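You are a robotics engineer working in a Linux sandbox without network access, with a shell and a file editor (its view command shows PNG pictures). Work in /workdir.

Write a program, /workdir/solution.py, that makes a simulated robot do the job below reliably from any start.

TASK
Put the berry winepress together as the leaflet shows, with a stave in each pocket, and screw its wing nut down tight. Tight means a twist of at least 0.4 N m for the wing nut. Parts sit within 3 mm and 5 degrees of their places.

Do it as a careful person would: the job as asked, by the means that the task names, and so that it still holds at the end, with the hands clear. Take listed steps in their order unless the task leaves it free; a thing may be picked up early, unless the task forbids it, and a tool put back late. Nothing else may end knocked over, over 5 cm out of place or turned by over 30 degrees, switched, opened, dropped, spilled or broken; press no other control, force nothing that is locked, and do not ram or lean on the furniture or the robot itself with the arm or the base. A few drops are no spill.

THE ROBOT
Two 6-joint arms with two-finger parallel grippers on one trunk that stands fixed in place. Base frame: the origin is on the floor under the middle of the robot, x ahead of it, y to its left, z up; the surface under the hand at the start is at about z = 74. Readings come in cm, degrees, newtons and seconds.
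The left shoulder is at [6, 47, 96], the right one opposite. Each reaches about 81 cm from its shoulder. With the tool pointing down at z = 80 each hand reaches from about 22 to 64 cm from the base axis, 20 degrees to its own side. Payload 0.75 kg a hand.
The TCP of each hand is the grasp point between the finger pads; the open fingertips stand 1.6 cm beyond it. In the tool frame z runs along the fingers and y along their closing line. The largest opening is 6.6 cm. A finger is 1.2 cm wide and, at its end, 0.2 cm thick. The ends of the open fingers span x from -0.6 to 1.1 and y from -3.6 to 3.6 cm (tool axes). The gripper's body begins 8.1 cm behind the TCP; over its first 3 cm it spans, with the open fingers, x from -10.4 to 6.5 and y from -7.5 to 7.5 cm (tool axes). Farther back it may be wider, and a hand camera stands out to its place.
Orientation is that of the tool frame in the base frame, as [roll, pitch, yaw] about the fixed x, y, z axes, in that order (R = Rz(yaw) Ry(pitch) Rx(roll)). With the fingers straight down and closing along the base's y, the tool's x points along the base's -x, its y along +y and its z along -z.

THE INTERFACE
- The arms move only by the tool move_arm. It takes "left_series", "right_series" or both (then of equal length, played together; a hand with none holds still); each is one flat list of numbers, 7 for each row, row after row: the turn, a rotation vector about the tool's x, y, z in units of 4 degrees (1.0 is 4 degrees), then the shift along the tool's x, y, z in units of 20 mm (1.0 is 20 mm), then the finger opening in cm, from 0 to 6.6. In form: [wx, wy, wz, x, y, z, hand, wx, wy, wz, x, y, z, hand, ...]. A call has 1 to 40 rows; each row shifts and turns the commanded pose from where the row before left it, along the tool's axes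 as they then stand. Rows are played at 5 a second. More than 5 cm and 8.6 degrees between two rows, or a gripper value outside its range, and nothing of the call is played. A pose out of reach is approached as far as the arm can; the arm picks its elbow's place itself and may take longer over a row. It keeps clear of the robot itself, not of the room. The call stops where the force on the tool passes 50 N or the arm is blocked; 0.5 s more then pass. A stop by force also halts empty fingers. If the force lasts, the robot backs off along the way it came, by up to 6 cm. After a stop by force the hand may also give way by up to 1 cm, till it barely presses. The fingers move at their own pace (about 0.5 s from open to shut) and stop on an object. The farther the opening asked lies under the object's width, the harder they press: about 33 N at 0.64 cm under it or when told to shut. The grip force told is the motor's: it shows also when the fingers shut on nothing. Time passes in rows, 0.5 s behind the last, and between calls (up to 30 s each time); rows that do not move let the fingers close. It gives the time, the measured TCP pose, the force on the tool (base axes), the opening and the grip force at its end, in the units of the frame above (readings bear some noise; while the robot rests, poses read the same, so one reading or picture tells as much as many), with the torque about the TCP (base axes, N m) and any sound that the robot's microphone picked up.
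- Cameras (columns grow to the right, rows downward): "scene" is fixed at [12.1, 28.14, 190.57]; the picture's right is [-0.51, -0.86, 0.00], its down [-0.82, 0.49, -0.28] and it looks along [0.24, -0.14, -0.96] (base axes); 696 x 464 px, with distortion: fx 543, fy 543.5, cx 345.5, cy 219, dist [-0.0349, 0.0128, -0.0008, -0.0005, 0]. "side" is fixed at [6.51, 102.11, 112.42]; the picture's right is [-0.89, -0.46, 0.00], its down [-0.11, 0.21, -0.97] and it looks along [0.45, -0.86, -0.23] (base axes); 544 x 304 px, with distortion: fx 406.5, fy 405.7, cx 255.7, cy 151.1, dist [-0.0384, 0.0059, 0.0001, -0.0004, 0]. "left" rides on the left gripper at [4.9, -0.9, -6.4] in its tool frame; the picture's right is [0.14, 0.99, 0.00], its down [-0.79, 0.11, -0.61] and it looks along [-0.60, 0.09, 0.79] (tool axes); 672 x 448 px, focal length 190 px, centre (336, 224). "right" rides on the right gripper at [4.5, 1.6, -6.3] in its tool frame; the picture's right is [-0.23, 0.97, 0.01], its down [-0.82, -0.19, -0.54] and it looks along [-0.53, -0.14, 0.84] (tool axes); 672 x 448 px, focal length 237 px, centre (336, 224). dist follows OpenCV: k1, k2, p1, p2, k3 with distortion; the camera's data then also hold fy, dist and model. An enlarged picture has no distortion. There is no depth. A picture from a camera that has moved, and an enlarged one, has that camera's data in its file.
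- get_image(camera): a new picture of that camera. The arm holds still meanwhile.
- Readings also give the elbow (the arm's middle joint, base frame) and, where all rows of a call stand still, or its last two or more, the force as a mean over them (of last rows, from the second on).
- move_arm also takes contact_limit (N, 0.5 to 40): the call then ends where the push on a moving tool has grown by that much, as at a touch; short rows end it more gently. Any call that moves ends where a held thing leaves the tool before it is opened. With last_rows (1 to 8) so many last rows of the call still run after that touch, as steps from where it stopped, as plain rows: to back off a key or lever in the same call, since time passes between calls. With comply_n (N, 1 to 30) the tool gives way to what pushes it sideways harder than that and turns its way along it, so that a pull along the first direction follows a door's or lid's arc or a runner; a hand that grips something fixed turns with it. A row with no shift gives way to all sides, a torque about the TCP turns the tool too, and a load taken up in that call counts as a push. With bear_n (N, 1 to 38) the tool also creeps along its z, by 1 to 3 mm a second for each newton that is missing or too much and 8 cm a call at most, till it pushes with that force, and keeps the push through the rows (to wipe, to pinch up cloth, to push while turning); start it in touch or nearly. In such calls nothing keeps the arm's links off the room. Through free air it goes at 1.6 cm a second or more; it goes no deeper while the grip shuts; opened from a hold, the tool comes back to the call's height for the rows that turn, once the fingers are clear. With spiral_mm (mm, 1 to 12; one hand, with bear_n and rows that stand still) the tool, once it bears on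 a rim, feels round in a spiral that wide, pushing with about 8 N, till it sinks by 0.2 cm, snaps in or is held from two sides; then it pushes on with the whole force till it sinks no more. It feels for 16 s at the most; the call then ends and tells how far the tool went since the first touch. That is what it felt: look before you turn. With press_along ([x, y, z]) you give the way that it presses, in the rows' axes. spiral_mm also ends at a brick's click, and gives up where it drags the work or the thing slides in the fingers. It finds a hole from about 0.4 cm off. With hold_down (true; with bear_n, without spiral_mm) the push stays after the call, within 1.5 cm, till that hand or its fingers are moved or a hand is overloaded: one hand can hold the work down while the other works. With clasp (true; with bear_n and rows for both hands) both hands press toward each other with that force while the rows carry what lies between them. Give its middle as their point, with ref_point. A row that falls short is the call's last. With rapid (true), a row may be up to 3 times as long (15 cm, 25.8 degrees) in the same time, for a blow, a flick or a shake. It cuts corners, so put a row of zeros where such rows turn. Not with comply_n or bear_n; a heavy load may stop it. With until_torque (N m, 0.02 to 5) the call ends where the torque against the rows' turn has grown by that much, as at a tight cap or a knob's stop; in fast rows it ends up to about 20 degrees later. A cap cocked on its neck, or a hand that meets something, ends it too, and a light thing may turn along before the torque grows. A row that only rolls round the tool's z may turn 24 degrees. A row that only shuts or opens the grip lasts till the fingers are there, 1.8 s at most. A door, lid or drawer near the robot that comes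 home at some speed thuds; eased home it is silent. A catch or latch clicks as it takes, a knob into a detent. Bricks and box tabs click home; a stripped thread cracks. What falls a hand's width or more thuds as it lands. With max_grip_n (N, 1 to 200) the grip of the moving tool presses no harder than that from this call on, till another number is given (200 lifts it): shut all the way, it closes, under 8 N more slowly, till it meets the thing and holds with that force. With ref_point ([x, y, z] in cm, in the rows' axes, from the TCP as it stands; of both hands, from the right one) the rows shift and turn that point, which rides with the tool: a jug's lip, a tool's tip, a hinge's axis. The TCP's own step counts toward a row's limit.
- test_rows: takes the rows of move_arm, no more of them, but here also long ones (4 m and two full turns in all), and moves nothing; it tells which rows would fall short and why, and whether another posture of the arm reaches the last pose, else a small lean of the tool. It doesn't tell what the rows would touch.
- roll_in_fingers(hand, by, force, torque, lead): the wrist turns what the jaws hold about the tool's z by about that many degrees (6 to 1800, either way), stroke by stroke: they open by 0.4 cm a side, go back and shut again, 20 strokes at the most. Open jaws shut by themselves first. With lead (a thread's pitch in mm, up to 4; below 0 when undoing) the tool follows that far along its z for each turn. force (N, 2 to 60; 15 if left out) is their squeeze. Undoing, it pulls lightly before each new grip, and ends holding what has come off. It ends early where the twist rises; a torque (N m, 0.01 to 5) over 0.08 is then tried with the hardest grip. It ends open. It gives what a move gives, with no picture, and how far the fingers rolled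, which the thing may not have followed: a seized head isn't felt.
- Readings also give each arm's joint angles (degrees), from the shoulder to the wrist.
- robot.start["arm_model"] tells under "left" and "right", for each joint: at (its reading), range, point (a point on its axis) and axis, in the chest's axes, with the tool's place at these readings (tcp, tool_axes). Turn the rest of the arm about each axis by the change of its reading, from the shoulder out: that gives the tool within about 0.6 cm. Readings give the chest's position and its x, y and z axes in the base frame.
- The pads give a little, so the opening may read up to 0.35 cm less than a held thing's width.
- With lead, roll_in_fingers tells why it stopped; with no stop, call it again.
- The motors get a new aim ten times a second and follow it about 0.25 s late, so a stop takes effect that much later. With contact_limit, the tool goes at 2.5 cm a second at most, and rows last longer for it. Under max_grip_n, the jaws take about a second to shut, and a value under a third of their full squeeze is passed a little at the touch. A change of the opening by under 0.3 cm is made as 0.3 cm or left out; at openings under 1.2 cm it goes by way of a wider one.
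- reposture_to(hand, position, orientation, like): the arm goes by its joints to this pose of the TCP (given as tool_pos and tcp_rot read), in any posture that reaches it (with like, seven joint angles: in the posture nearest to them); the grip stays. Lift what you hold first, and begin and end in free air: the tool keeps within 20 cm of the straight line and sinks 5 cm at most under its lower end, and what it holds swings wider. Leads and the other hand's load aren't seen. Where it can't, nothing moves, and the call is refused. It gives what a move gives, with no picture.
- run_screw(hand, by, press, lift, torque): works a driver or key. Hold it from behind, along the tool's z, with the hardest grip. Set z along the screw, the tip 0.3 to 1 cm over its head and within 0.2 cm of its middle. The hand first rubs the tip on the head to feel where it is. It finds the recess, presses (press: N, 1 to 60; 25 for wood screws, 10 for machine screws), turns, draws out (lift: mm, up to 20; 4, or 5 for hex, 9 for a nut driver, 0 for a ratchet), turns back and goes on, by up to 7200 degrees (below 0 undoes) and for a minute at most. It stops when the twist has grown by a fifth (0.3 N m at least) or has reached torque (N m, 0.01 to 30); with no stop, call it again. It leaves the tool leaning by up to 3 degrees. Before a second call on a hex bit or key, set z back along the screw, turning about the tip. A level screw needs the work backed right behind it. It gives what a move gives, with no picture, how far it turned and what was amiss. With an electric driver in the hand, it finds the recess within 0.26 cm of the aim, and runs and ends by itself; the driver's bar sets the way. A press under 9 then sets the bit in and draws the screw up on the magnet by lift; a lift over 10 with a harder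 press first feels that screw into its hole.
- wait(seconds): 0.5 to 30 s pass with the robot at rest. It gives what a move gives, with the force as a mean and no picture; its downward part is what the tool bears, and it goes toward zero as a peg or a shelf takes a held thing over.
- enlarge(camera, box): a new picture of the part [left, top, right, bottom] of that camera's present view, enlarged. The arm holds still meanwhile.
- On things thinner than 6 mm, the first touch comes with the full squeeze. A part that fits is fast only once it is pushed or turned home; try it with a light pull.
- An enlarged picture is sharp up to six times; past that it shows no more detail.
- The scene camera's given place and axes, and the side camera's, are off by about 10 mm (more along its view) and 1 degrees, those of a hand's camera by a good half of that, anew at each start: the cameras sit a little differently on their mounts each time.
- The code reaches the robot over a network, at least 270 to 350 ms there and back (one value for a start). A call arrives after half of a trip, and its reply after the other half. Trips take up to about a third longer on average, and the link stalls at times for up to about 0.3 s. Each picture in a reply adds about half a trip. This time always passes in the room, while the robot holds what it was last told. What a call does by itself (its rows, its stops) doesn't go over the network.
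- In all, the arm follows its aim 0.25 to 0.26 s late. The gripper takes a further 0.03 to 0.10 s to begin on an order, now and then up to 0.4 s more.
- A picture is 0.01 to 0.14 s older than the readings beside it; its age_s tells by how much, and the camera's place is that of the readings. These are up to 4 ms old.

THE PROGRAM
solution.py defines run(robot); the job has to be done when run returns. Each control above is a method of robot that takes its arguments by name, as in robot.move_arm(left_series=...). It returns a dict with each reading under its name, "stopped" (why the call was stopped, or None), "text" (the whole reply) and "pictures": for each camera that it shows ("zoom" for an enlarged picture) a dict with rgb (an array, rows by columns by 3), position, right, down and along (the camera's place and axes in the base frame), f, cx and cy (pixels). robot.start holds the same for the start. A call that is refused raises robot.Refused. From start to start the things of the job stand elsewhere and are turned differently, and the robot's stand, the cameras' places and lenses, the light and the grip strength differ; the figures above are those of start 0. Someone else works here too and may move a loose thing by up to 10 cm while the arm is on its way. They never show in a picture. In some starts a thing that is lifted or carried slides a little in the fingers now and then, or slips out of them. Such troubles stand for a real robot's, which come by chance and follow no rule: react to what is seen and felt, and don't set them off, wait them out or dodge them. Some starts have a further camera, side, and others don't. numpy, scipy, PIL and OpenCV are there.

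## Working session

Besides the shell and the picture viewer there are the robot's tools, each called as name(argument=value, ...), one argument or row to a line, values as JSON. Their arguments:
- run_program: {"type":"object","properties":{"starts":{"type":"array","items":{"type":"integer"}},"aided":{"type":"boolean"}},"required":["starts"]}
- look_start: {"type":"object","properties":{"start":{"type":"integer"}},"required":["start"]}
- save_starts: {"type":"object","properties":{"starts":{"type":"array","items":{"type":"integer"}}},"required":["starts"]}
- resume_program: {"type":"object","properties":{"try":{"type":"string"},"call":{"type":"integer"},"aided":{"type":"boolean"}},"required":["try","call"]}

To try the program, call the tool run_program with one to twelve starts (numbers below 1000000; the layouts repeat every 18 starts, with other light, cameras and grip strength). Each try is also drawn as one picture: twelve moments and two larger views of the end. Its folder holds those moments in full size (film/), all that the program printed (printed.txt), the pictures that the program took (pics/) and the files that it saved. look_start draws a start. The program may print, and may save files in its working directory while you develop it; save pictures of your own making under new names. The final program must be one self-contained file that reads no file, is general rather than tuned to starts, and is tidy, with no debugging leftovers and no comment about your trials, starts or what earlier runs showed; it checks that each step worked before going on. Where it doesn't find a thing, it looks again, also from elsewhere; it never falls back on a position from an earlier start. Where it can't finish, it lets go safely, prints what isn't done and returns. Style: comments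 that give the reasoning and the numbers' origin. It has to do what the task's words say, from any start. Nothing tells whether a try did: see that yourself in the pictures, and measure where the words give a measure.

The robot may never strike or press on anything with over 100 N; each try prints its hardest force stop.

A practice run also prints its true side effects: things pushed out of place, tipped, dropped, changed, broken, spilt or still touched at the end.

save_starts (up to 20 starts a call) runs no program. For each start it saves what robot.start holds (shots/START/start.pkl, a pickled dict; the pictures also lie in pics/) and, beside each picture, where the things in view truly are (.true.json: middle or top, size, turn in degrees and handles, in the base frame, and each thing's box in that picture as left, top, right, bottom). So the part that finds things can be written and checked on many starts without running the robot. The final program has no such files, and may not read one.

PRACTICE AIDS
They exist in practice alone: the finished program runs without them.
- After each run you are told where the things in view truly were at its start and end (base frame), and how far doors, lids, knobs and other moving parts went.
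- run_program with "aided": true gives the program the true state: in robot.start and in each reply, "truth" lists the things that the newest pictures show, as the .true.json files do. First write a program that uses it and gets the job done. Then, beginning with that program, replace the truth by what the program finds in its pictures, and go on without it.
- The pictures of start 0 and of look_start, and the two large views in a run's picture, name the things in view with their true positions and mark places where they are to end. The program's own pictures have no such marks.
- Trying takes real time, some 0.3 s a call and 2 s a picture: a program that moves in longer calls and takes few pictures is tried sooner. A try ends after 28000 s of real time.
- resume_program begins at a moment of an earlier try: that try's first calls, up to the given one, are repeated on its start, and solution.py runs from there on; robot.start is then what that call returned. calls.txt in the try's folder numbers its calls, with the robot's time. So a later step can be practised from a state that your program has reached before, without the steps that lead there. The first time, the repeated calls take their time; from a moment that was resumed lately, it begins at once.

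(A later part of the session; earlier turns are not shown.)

run_program(
  starts=[72,44,46,49,55,38,39,29,32,33,34,23],
  aided=true,
)

```text
start 72: the program ran to its end; ended at 1048 s after 476 calls; force stops 0; side effects: none; picture: runs/038_start72/film.png
truly, at the start (base frame, cm): stave middle [46.3, 46.4, 78.7], turned 70.0 degrees; stave middle [44.9, 42.7, 78.7], turned 70.0 degrees; stave middle [43.6, 39.0, 78.7], turned 70.0 degrees; stave middle [42.2, 35.3, 78.7], turned 70.0 degrees; stave middle [40.9, 31.6, 78.7], turned 70.0 degrees; stave middle [34.2, -1.2, 78.7], turned 95.0 degrees; stave middle [34.6, -5.2, 78.7], turned 95.0 degrees; stave middle [35.0, -9.1, 78.7], turned 95.0 degrees; stave middle [35.3, -13.0, 78.7], turned -85.0 degrees; stave middle [35.7, -17.0, 78.7], turned 95.0 degrees; drain disc middle [57.0, 51.8, 74.9], turned -55.0 degrees; pressing plate middle [50.0, -14.0, 75.8], turned 139.0 degrees; spacer block middle [43.1, -32.9, 75.3], turned -158.0 degrees; thrust collar middle [58.9, -18.6, 74.6], turned -49.0 degrees; hoop middle [35.9, 15.3, 75.8], turned -161.0 degrees; wing nut middle [56.7, -29.6, 75.7], turned 54.0 degrees
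truly, at the end (base frame, cm): stave middle [57.6, 13.3, 81.3], turned 146.0 degrees; stave middle [54.7, 14.2, 81.3], turned -178.0 degrees; stave middle [51.9, 13.1, 81.3], turned -141.0 degrees; stave middle [59.5, 10.8, 81.3], turned -70.0 degrees; stave middle [55.1, 4.3, 81.3], turned 3.0 degrees; stave middle [59.7, 7.8, 81.3], turned 74.0 degrees; stave middle [50.3, 7.5, 81.3], turned 111.0 degrees; stave middle [50.2, 10.5, 81.3], turned 74.0 degrees; stave middle [52.2, 5.1, 81.3], turned -33.0 degrees; stave middle [58.0, 5.4, 81.3], turned 38.0 degrees; drain disc middle [54.9, 9.2, 80.4], turned -73.0 degrees; pressing plate middle [50.0, -14.0, 75.8], turned 139.0 degrees; spacer block middle [43.1, -32.9, 75.3], turned -158.0 degrees; thrust collar middle [58.9, -18.6, 74.6], turned -49.0 degrees; hoop middle [54.7, 9.1, 85.8], turned -90.0 degrees; wing nut middle [56.7, -29.6, 75.7], turned 54.0 degrees
A step did not work: stopped in row 8 (left hand): the held thing left the tool; the commanded pose is now the measured one.
A step did not work: no hand can bring the pressing plate to its place.
A step did not work: no hand can bring the pressing plate to its place.
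A step did not work: no hand can bring the pressing plate to its place.
A step did not work: no hand can bring the pressing plate to its place.
A step did not work: no hand can bring the pressing plate to its place.
A step did not work: no hand can bring the pressing plate to its place.
Not done: pressing plate, spacer block, thrust collar, wing nut.

start 44: the program ran to its end; ended at 1753 s after 843 calls; force stops 0; side effects: none; picture: runs/038_start44/film.png
truly, at the start (base frame, cm): stave middle [38.8, 39.3, 78.7], turned 80.0 degrees; stave middle [38.1, 35.3, 78.7], turned -97.0 degrees; stave middle [37.5, 31.3, 78.7], turned 80.0 degrees; stave middle [36.8, 27.3, 78.7], turned 80.0 degrees; stave middle [36.1, 23.3, 78.7], turned 80.0 degrees; stave middle [34.1, -1.4, 78.7], turned -128.0 degrees; stave middle [31.4, -4.4, 78.7], turned 49.0 degrees; stave middle [28.7, -7.5, 78.7], turned 49.0 degrees; stave middle [26.0, -10.5, 78.7], turned 49.0 degrees; stave middle [23.3, -13.6, 78.7], turned -128.0 degrees; drain disc middle [52.5, 41.5, 74.7], turned 3.0 degrees; pressing plate middle [35.0, 13.1, 75.6], turned 89.0 degrees; spacer block middle [69.1, -22.9, 75.1], turned 39.0 degrees; thrust collar middle [25.5, -37.2, 74.4], turned 147.0 degrees; hoop middle [56.3, 24.1, 75.6], turned 154.0 degrees; wing nut middle [39.9, -49.1, 75.5], turned 135.0 degrees
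truly, at the end (base frame, cm): stave middle [51.8, 0.4, 81.3], turned 94.0 degrees; stave middle [44.8, 4.7, 81.3], turned -157.0 degrees; stave middle [50.6, 3.3, 81.3], turned -50.0 degrees; stave middle [41.8, -0.4, 81.3], turned -86.0 degrees; stave middle [47.9, 4.9, 81.3], turned -14.0 degrees; stave middle [51.1, -2.6, 81.3], turned -122.0 degrees; stave middle [48.7, -4.7, 81.3], turned 23.0 degrees; stave middle [47.1, 54.0, 74.3], turned 8.0 degrees; stave middle [45.6, -4.9, 81.3], turned 166.0 degrees; stave middle [42.8, -3.2, 81.3], turned 130.0 degrees; drain disc middle [46.7, 0.1, 80.4], turned 20.0 degrees; pressing plate middle [46.7, 0.1, 83.1], turned 16.0 degrees; spacer block middle [46.8, 0.0, 86.3], turned 116.0 degrees; thrust collar middle [46.8, 0.1, 88.2], turned 51.0 degrees; hoop middle [46.6, 0.0, 85.9], turned 78.0 degrees; wing nut middle [46.7, 0.0, 90.6], turned 30.0 degrees
A step did not work: the hoop is not seen where it should be.
The press is together and its nut is tight.

start 46: the program ran to its end; ended at 1862 s after 878 calls; force stops 0; side effects: none; picture: runs/038_start46/film.png
truly, at the start (base frame, cm): stave middle [37.7, 29.5, 79.5], turned 84.0 degrees; stave middle [37.3, 25.7, 79.5], turned 84.0 degrees; stave middle [37.0, 21.9, 79.5], turned 84.0 degrees; stave middle [36.6, 18.1, 79.5], turned 84.0 degrees; stave middle [36.2, 14.3, 79.5], turned 84.0 degrees; stave middle [37.0, -11.9, 79.5], turned 77.0 degrees; stave middle [36.1, -15.6, 79.5], turned 77.0 degrees; stave middle [35.3, -19.3, 79.5], turned 77.0 degrees; stave middle [34.4, -23.0, 79.5], turned 77.0 degrees; stave middle [33.6, -26.7, 79.5], turned 77.0 degrees; drain disc middle [66.0, -15.6, 75.8], turned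 -133.0 degrees; pressing plate middle [38.3, -1.5, 76.7], turned -6.0 degrees; spacer block middle [57.7, 33.5, 76.2], turned 100.0 degrees; thrust collar middle [59.6, -32.5, 75.5], turned 14.0 degrees; hoop middle [54.4, 15.1, 76.7], turned 150.0 degrees; wing nut middle [39.2, -42.5, 76.6], turned -179.0 degrees
truly, at the end (base frame, cm): stave middle [50.8, -2.8, 82.0], turned 100.0 degrees; stave middle [58.7, 1.4, 82.0], turned 136.0 degrees; stave middle [52.1, -5.4, 82.0], turned -45.0 degrees; stave middle [56.1, 2.6, 82.0], turned 172.0 degrees; stave middle [59.7, -4.1, 82.0], turned 64.0 degrees; stave middle [60.0, -1.2, 82.0], turned 100.0 degrees; stave middle [54.7, -6.8, 82.0], turned -8.0 degrees; stave middle [57.6, -6.2, 82.0], turned -152.0 degrees; stave middle [53.2, 2.2, 82.0], turned -152.0 degrees; stave middle [51.1, 0.0, 82.0], turned -116.0 degrees; drain disc middle [55.3, -2.1, 81.2], turned -66.0 degrees; pressing plate middle [55.3, -2.0, 83.7], turned -59.0 degrees; spacer block middle [55.5, -2.1, 86.7], turned 138.0 degrees; thrust collar middle [55.5, -2.0, 88.5], turned -39.0 degrees; hoop middle [55.5, -2.1, 86.3], turned 82.0 degrees; wing nut middle [55.4, -2.0, 90.6], turned -11.0 degrees
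A step did not work: the right arm does not reach.
The press is together and its nut is tight.

start 49: the program ran to its end; ended at 2212 s after 1036 calls; force stops 0; side effects: none; picture: runs/038_start49/film.png
truly, at the start (base frame, cm): stave middle [33.8, 41.5, 78.4], turned 95.0 degrees; stave middle [34.1, 37.3, 78.4], turned 95.0 degrees; stave middle [34.4, 33.1, 78.4], turned 95.0 degrees; stave middle [34.8, 28.9, 78.4], turned 95.0 degrees; stave middle [35.1, 24.6, 78.4], turned 95.0 degrees; stave middle [41.7, -6.1, 78.4], turned 89.0 degrees; stave middle [41.7, -10.3, 78.4], turned 89.0 degrees; stave middle [41.6, -14.6, 78.4], turned 88.0 degrees; stave middle [41.5, -18.8, 78.4], turned 89.0 degrees; stave middle [41.4, -23.1, 78.4], turned 89.0 degrees; drain disc middle [48.6, 58.0, 74.2], turned 16.0 degrees; pressing plate middle [36.7, 14.4, 75.2], turned 145.0 degrees; spacer block middle [67.4, -39.7, 74.7], turned 110.0 degrees; thrust collar middle [61.8, -7.9, 73.9], turned -102.0 degrees; hoop middle [57.0, 30.3, 75.2], turned -25.0 degrees; wing nut middle [51.9, -6.6, 75.1], turned -69.0 degrees
truly, at the end (base frame, cm): stave middle [53.5, 5.5, 81.1], turned -28.0 degrees; stave middle [55.2, 15.5, 81.1], turned 8.0 degrees; stave middle [58.4, 14.9, 81.1], turned -28.0 degrees; stave middle [51.2, 7.9, 81.1], turned -64.0 degrees; stave middle [52.2, 14.0, 81.1], turned 44.0 degrees; stave middle [61.2, 9.3, 81.1], turned 80.0 degrees; stave middle [60.6, 12.5, 81.1], turned 116.0 degrees; stave middle [50.7, 11.1, 81.1], turned 80.0 degrees; stave middle [59.6, 6.4, 81.1], turned 44.0 degrees; stave middle [56.7, 5.0, 81.1], turned 8.0 degrees; drain disc middle [55.8, 10.2, 80.2], turned -96.0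 degrees; pressing plate middle [55.9, 10.2, 83.0], turned -88.0 degrees; spacer block middle [56.0, 10.1, 86.3], turned -152.0 degrees; thrust collar middle [55.9, 10.2, 88.3], turned 112.0 degrees; hoop middle [55.9, 10.2, 85.9], turned -82.0 degrees; wing nut middle [55.9, 10.2, 90.8], turned -62.0 degrees
A step did not work: the stave does not go in.
A step did not work: the left arm does not reach.
A step did not work: the thrust collar was no longer in its place.
The press is together and its nut is tight.

start 55: the program ran to its end; ended at 1734 s after 859 calls; force stops 0; side effects: none; picture: runs/038_start55/film.png
truly, at the start (base frame, cm): stave middle [37.8, 27.4, 78.8], turned 85.0 degrees; stave middle [37.5, 23.6, 78.8], turned 85.0 degrees; stave middle [37.1, 19.8, 78.8], turned -97.0 degrees; stave middle [36.8, 15.9, 78.8], turned 85.0 degrees; stave middle [36.5, 12.1, 78.8], turned 85.0 degrees; stave middle [44.5, -25.7, 78.8], turned 62.0 degrees; stave middle [42.7, -29.1, 78.8], turned 62.0 degrees; stave middle [40.9, -32.5, 78.8], turned 62.0 degrees; stave middle [39.2, -35.9, 78.8], turned 62.0 degrees; stave middle [37.4, -39.3, 78.8], turned -116.0 degrees; drain disc middle [54.4, 26.0, 75.1], turned 180.0 degrees; pressing plate middle [36.9, 3.4, 75.9], turned 47.0 degrees; spacer block middle [34.7, -52.1, 75.5], turned -76.0 degrees; thrust collar middle [54.0, -24.8, 74.8], turned -112.0 degrees; hoop middle [58.4, 7.2, 75.9], turned 90.0 degrees; wing nut middle [61.8, -48.5, 75.8], turned -71.0 degrees
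truly, at the end (base frame, cm): stave middle [48.2, -10.2, 81.3], turned 100.0 degrees; stave middle [56.2, -5.8, 81.3], turned 136.0 degrees; stave middle [53.6, -4.6, 81.3], turned -7.0 degrees; stave middle [52.3, -14.0, 81.3], turned -8.0 degrees; stave middle [57.2, -11.3, 81.3], turned 64.0 degrees; stave middle [57.7, -8.4, 81.3], turned 100.0 degrees; stave middle [50.7, -5.1, 81.3], turned -151.0 degrees; stave middle [55.2, -13.5, 81.3], turned -152.0 degrees; stave middle [49.6, -12.7, 81.3], turned 136.0 degrees; stave middle [48.6, -7.2, 81.3], turned 63.0 degrees; drain disc middle [52.8, -9.3, 80.5], turned -158.0 degrees; pressing plate middle [53.0, -9.3, 83.0], turned 9.0 degrees; spacer block middle [52.9, -9.3, 86.0], turned 126.0 degrees; thrust collar middle [53.0, -9.2, 87.8], turned -160.0 degrees; hoop middle [53.0, -9.4, 85.6], turned 83.0 degrees; wing nut middle [52.9, -9.3, 90.0], turned 86.0 degrees
The press is together and its nut is tight.

start 38: the program ran to its end; ended at 1704 s after 811 calls; force stops 0; side effects: none; picture: runs/038_start38/film.png
truly, at the start (base frame, cm): stave middle [45.8, 37.9, 78.2], turned -97.0 degrees; stave middle [45.1, 34.0, 78.2], turned 81.0 degrees; stave middle [44.5, 30.1, 78.2], turned 81.0 degrees; stave middle [43.9, 26.1, 78.2], turned 81.0 degrees; stave middle [43.3, 22.2, 78.2], turned 81.0 degrees; stave middle [42.7, -22.7, 78.2], turned 68.0 degrees; stave middle [41.2, -26.4, 78.2], turned 68.0 degrees; stave middle [39.7, -30.1, 78.2], turned 68.0 degrees; stave middle [38.2, -33.8, 78.2], turned -115.0 degrees; stave middle [36.7, -37.5, 78.2], turned 68.0 degrees; drain disc middle [64.4, 45.5, 74.3], turned 25.0 degrees; pressing plate middle [52.8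, -23.8, 75.2], turned 138.0 degrees; spacer block middle [28.4, -32.5, 74.7], turned -117.0 degrees; thrust collar middle [59.4, -35.5, 74.0], turned -16.0 degrees; hoop middle [58.2, 15.0, 75.2], turned -157.0 degrees; wing nut middle [35.8, -6.6, 75.1], turned 80.0 degrees
truly, at the end (base frame, cm): stave middle [57.3, -0.3, 80.8], turned 133.0 degrees; stave middle [54.6, 1.2, 80.8], turned -11.0 degrees; stave middle [50.0, -7.1, 80.8], turned 133.0 degrees; stave middle [48.7, -4.3, 80.8], turned 97.0 degrees; stave middle [51.5, 0.9, 80.8], turned 25.0 degrees; stave middle [58.6, -3.1, 80.8], turned 97.0 degrees; stave middle [49.3, -1.2, 80.8], turned -119.0 degrees; stave middle [52.7, -8.5, 80.8], turned 169.0 degrees; stave middle [55.7, -8.2, 80.8], turned 24.0 degrees; stave middle [57.9, -6.0, 80.8], turned -119.0 degrees; drain disc middle [53.7, -3.7, 79.9], turned 29.0 degrees; pressing plate middle [53.6, -3.6, 82.6], turned -113.0 degrees; spacer block middle [53.6, -3.6, 85.7], turned 7.0 degrees; thrust collar middle [53.6, -3.6, 87.6], turned 79.0 degrees; hoop middle [53.6, -3.6, 85.4], turned -101.0 degrees; wing nut middle [53.6, -3.7, 89.9], turned 117.0 degrees
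A step did not work: the hoop was no longer in its place.
The press is together and its nut is tight.

start 39: the program ran to its end; ended at 1821 s after 841 calls; force stops 0; side effects: none; picture: runs/038_start39/film.png
truly, at the start (base frame, cm): stave middle [28.9, 38.9, 79.4], turned 111.0 degrees; stave middle [30.3, 35.3, 79.4], turned 111.0 degrees; stave middle [31.7, 31.6, 79.4], turned 111.0 degrees; stave middle [33.1, 28.0, 79.4], turned 111.0 degrees; stave middle [34.6, 24.3, 79.4], turned 108.0 degrees; stave middle [36.5, -10.6, 79.4], turned 98.0 degrees; stave middle [37.3, -14.4, 79.4], turned 101.0 degrees; stave middle [38.1, -18.2, 79.4], turned 101.0 degrees; stave middle [38.9, -22.1, 79.4], turned 101.0 degrees; stave middle [39.6, -25.9, 79.4], turned 101.0 degrees; drain disc middle [46.7, 35.7, 75.5], turned -67.0 degrees; pressing plate middle [33.4, 9.7, 76.4], turned 73.0 degrees; spacer block middle [43.9, -39.7, 75.9], turned 158.0 degrees; thrust collar middle [44.0, -4.2, 75.2], turned 56.0 degrees; hoop middle [66.4, -38.5, 76.4], turned -127.0 degrees; wing nut middle [50.8, -5.6, 76.3], turned 68.0 degrees
truly, at the end (base frame, cm): stave middle [50.5, 3.3, 81.9], turned -30.0 degrees; stave middle [55.4, 11.9, 81.9], turned -30.0 degrees; stave middle [48.5, 5.6, 81.9], turned -66.0 degrees; stave middle [49.7, 11.2, 81.9], turned 42.0 degrees; stave middle [57.7, 6.5, 81.9], turned -102.0 degrees; stave middle [48.1, 8.6, 81.9], turned 78.0 degrees; stave middle [57.4, 9.6, 81.9], turned 114.0 degrees; stave middle [52.4, 12.4, 81.9], turned -174.0 degrees; stave middle [53.5, 2.8, 81.9], turned 6.0 degrees; stave middle [56.2, 4.0, 81.9], turned 42.0 degrees; drain disc middle [52.9, 7.5,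 81.0], turned 164.0 degrees; pressing plate middle [52.9, 7.6, 83.7], turned 140.0 degrees; spacer block middle [52.9, 7.6, 86.7], turned 104.0 degrees; thrust collar middle [53.0, 7.5, 88.5], turned 62.0 degrees; hoop middle [52.8, 7.7, 86.4], turned -84.0 degrees; wing nut middle [52.9, 7.6, 90.8], turned -5.0 degrees
The press is together and its nut is tight.

start 29: the program ran to its end; ended at 1809 s after 850 calls; force stops 2, the hardest at 50 N; side effects: none; picture: runs/038_start29/film.png
truly, at the start (base frame, cm): stave middle [45.7, 29.0, 77.9], turned 84.0 degrees; stave middle [45.2, 25.2, 77.9], turned 83.0 degrees; stave middle [44.8, 21.4, 77.9], turned 83.0 degrees; stave middle [44.3, 17.5, 77.9], turned 83.0 degrees; stave middle [43.9, 13.7, 77.9], turned 83.0 degrees; stave middle [47.2, -13.8, 77.9], turned 105.0 degrees; stave middle [48.2, -17.5, 77.9], turned 105.0 degrees; stave middle [49.2, -21.2, 77.9], turned 105.0 degrees; stave middle [50.1, -25.0, 77.9], turned 105.0 degrees; stave middle [51.1, -28.7, 77.9], turned 105.0 degrees; drain disc middle [63.3, -23.1, 74.2], turned 29.0 degrees; pressing plate middle [41.2, 4.1, 75.0], turned -127.0 degrees; spacer block middle [56.4, 45.7, 74.6], turned 59.0 degrees; thrust collar middle [49.7, -43.1, 73.9], turned 162.0 degrees; hoop middle [65.7, 14.7, 75.0], turned -167.0 degrees; wing nut middle [42.4, -39.3, 74.9], turned -116.0 degrees
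truly, at the end (base frame, cm): stave middle [54.9, 0.4, 80.4], turned 138.0 degrees; stave middle [61.4, 7.6, 80.4], turned 138.0 degrees; stave middle [58.7, 8.8, 80.4], turned 174.0 degrees; stave middle [53.6, 3.0, 80.4], turned 102.0 degrees; stave middle [55.8, 8.1, 80.4], turned 30.0 degrees; stave middle [62.9, 5.0, 80.4], turned 102.0 degrees; stave middle [60.6, -0.1, 80.4], turned 30.0 degrees; stave middle [53.8, 6.0, 80.4], turned -114.0 degrees; stave middle [57.6, -0.7, 80.4], turned -6.0 degrees; stave middle [62.5, 2.1, 80.4], turned 66.0 degrees; drain disc middle [58.2, 4.1, 79.6], turned -7.0 degrees; pressing plate middle [58.2, 4.0, 82.2], turned -163.0 degrees; spacer block middle [58.2, 4.0, 85.1], turned -37.0 degrees; thrust collar middle [58.2, 3.9, 87.0], turned 111.0 degrees; hoop middle [58.3, 4.0, 84.8], turned 84.0 degrees; wing nut middle [58.2, 4.0, 89.2], turned -113.0 degrees
A step did not work: stopped in row 5 (left hand): the force on the tool passed its limit at 50 N (the readings are from after the stop); the commanded pose is now the measured one.
A step did not work: stopped in row 6 (left hand): the force on the tool passed its limit at 50 N (the readings are from after the stop); the commanded pose is now the measured one.
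The press is together and its nut is tight.

start 32: the program ran to its end; ended at 1675 s after 809 calls; force stops 0; side effects: none; picture: runs/038_start32/film.png
truly, at the start (base frame, cm): stave middle [39.5, 22.9, 78.8], turned 90.0 degrees; stave middle [39.5, 18.8, 78.8], turned 90.0 degrees; stave middle [39.6, 14.7, 78.8], turned 90.0 degrees; stave middle [39.6, 10.5, 78.8], turned 90.0 degrees; stave middle [39.6, 6.4, 78.8], turned 90.0 degrees; stave middle [30.7, -24.0, 78.8], turned 75.0 degrees; stave middle [29.6, -27.9, 78.8], turned 75.0 degrees; stave middle [28.6, -31.9, 78.8], turned 75.0 degrees; stave middle [27.6, -35.9, 78.8], turned 75.0 degrees; stave middle [26.5, -39.9, 78.8], turned 75.0 degrees; drain disc middle [63.0, 30.0, 74.8], turned -164.0 degrees; pressing plate middle [54.0, 9.9, 75.7], turned -143.0 degrees; spacer block middle [55.5, -19.1, 75.2], turned -10.0 degrees; thrust collar middle [65.9, -20.6, 74.5], turned -98.0 degrees; hoop middle [58.3, -37.4, 75.7], turned -117.0 degrees; wing nut middle [34.3, -2.0, 75.6], turned 26.0 degrees
truly, at the end (base frame, cm): stave middle [56.4, -2.9, 81.5], turned 133.0 degrees; stave middle [53.6, -1.3, 81.5], turned 169.0 degrees; stave middle [48.9, -9.8, 81.5], turned 133.0 degrees; stave middle [57.0, -8.8, 81.5], turned 61.0 degrees; stave middle [47.5, -7.0, 81.5], turned 97.0 degrees; stave middle [57.7, -5.8, 81.5], turned -83.0 degrees; stave middle [48.1, -3.8, 81.5], turned -119.0 degrees; stave middle [54.7, -11.0, 81.5], turned -156.0 degrees; stave middle [51.6, -11.4, 81.5], turned 169.0 degrees; stave middle [50.5, -1.7, 81.5], turned -156.0 degrees; drain disc middle [52.6, -6.3, 80.6], turned -145.0 degrees; pressing plate middle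 [52.7, -6.3, 83.3], turned -167.0 degrees; spacer block middle [52.6, -6.4, 86.5], turned -81.0 degrees; thrust collar middle [52.7, -6.3, 88.5], turned -50.0 degrees; hoop middle [52.6, -6.4, 86.2], turned -101.0 degrees; wing nut middle [52.6, -6.4, 90.9], turned -48.0 degrees
A step did not work: the pressing plate was no longer in its place.
The press is together and its nut is tight.

start 33: the program ran to its end; ended at 1512 s after 721 calls; force stops 0; side effects: none; picture: runs/038_start33/film.png
truly, at the start (base frame, cm): stave middle [34.5, 15.9, 78.5], turned -91.0 degrees; stave middle [34.3, 11.7, 78.5], turned -90.0 degrees; stave middle [34.2, 7.5, 78.5], turned 88.0 degrees; stave middle [34.0, 3.3, 78.5], turned 88.0 degrees; stave middle [33.8, -0.9, 78.5], turned 88.0 degrees; stave middle [31.9, -27.6, 78.5], turned -98.0 degrees; stave middle [31.3, -31.8, 78.5], turned 82.0 degrees; stave middle [30.7, -36.0, 78.5], turned 82.0 degrees; stave middle [30.2, -40.1, 78.5], turned 82.0 degrees; stave middle [29.6, -44.3, 78.5], turned 82.0 degrees; drain disc middle [47.7, 17.6, 74.4], turned 43.0 degrees; pressing plate middle [42.2, -25.9, 75.4], turned 179.0 degrees; spacer block middle [56.0, -20.3, 74.8], turned -4.0 degrees; thrust collar middle [54.2, -46.0, 74.1], turned -56.0 degrees; hoop middle [27.1, -12.7, 75.4], turned -24.0 degrees; wing nut middle [65.3, -45.4, 75.3], turned 20.0 degrees
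truly, at the end (base frame, cm): stave middle [50.9, -6.5, 81.3], turned -38.0 degrees; stave middle [52.5, -12.4, 81.3], turned -110.0 degrees; stave middle [44.5, -14.9, 81.3], turned -38.0 degrees; stave middle [44.8, -6.3, 81.3], turned 34.0 degrees; stave middle [42.6, -12.1, 81.3], turned 106.0 degrees; stave middle [47.5, -16.0, 81.3], turned -2.0 degrees; stave middle [42.8, -8.9, 81.3], turned -109.0 degrees; stave middle [50.7, -15.0, 81.3], turned -145.0 degrees; stave middle [47.9, -5.4, 81.3], turned 178.0 degrees; stave middle [52.8, -9.2, 81.3], turned -74.0 degrees; drain disc middle [47.7, -10.7, 80.3], turned 86.0 degrees; pressing plate middle [47.7, -10.6, 83.1], turned 42.0 degrees; spacer block middle [47.7, -10.7, 86.4], turned -81.0 degrees; thrust collar middle [47.8, -10.7, 88.4], turned 47.0 degrees; hoop middle [47.6, -10.6, 86.1], turned -92.0 degrees; wing nut middle [47.7, -10.7, 90.8], turned 0.0 degrees
The press is together and its nut is tight.

start 34: the program ran to its end; ended at 1853 s after 863 calls; force stops 1, the hardest at 50 N; side effects: none; picture: runs/038_start34/film.png
truly, at the start (base frame, cm): stave middle [48.4, 26.5, 78.9], turned 100.0 degrees; stave middle [49.0, 22.9, 78.9], turned 97.0 degrees; stave middle [49.7, 19.2, 78.9], turned 100.0 degrees; stave middle [50.4, 15.6, 78.9], turned 100.0 degrees; stave middle [51.0, 11.9, 78.9], turned 100.0 degrees; stave middle [36.1, -10.6, 78.9], turned 80.0 degrees; stave middle [35.5, -14.2, 78.9], turned 80.0 degrees; stave middle [34.8, -17.9, 78.9], turned 80.0 degrees; stave middle [34.1, -21.6, 78.9], turned 80.0 degrees; stave middle [33.5, -25.2, 78.9], turned -103.0 degrees; drain disc middle [50.2, 42.2, 75.3], turned 151.0 degrees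; pressing plate middle [64.2, 37.4, 76.1], turned 44.0 degrees; spacer block middle [37.0, 8.0, 75.6], turned -93.0 degrees; thrust collar middle [23.7, -20.3, 75.0], turned -168.0 degrees; hoop middle [46.1, -28.2, 76.1], turned 33.0 degrees; wing nut middle [38.8, -42.2, 76.0], turned -21.0 degrees
truly, at the end (base frame, cm): stave middle [56.9, 1.6, 81.3], turned 131.0 degrees; stave middle [54.5, 3.1, 81.3], turned 167.0 degrees; stave middle [49.9, -4.4, 81.3], turned 131.0 degrees; stave middle [51.6, 2.8, 81.3], turned 23.0 degrees; stave middle [48.8, -1.8, 81.3], turned 95.0 degrees; stave middle [58.1, -1.0, 81.3], turned 95.0 degrees; stave middle [52.3, -6.0, 81.3], turned -13.0 degrees; stave middle [57.4, -3.8, 81.3], turned -121.0 degrees; stave middle [55.3, -5.7, 81.3], turned -157.0 degrees; stave middle [49.4, 1.0, 81.3], turned 59.0 degrees; drain disc middle [53.4, -1.5, 80.5], turned -177.0 degrees; pressing plate middle [53.4, -1.4, 83.0], turned 63.0 degrees; spacer block middle [53.3, -1.5, 85.9], turned -31.0 degrees; thrust collar middle [53.4, -1.5, 87.6], turned 58.0 degrees; hoop middle [53.4, -1.5, 85.5], turned 77.0 degrees; wing nut middle [53.4, -1.4, 89.8], turned 126.0 degrees
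A step did not work: stopped in row 7 (left hand): the held thing left the tool; the commanded pose is now the measured one.
A step did not work: the pressing plate was no longer in its place.
A step did not work: stopped in row 2 (right hand): the force on the tool passed its limit at 50 N (the readings are from after the stop); the commanded pose is now the measured one.
The press is together and its nut is tight.

start 23: the program ran to its end; ended at 1747 s after 834 calls; force stops 0; side effects: none; picture: runs/038_start23/film.png
truly, at the start (base frame, cm): stave middle [42.0, 32.0, 79.4], turned 58.0 degrees; stave middle [39.9, 28.5, 79.4], turned 58.0 degrees; stave middle [37.7, 25.0, 79.4], turned 58.0 degrees; stave middle [35.5, 21.5, 79.4], turned 58.0 degrees; stave middle [33.4, 18.0, 79.4], turned 59.0 degrees; stave middle [44.6, -13.3, 79.4], turned 71.0 degrees; stave middle [43.1, -17.1, 79.4], turned 70.0 degrees; stave middle [41.7, -21.0, 79.4], turned 73.0 degrees; stave middle [40.3, -24.8, 79.4], turned 70.0 degrees; stave middle [38.8, -28.7, 79.4], turned -112.0 degrees; drain disc middle [43.6, 46.8, 75.4], turned -24.0 degrees; pressing plate middle [54.0, -42.3, 76.3], turned 171.0 degrees; spacer block middle [43.0, -44.0, 75.8], turned -61.0 degrees; thrust collar middle [62.3, -40.8, 75.1], turned 28.0 degrees; hoop middle [31.5, 0.8, 76.3], turned -76.0 degrees; wing nut middle [65.6, -10.6, 76.2], turned -43.0 degrees
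truly, at the end (base frame, cm): stave middle [43.3, -1.0, 82.1], turned 103.0 degrees; stave middle [53.4, 1.3, 82.1], turned 103.0 degrees; stave middle [45.0, -3.7, 82.1], turned -41.0 degrees; stave middle [51.8, 4.0, 82.1], turned -41.0 degrees; stave middle [48.8, 5.2, 82.1], turned -5.0 degrees; stave middle [53.1, -1.9, 82.1], turned 67.0 degrees; stave middle [47.9, -4.9, 82.1], turned -5.0 degrees; stave middle [51.1, -4.3, 82.1], turned 30.0 degrees; stave middle [43.6, 2.1, 82.1], turned -113.0 degrees; stave middle [45.7, 4.5, 82.1], turned 31.0 degrees; drain disc middle [48.3, 0.2, 81.1], turned 32.0 degrees; pressing plate middle [48.4, 0.1, 83.9], turned -44.0 degrees; spacer block middle [48.3, 0.1, 87.1], turned 84.0 degrees; thrust collar middle [48.4, 0.2, 89.0], turned 113.0 degrees; hoop middle [48.3, 0.2, 86.9], turned -96.0 degrees; wing nut middle [48.4, 0.1, 91.4], turned 35.0 degrees
The press is together and its nut is tight.
```

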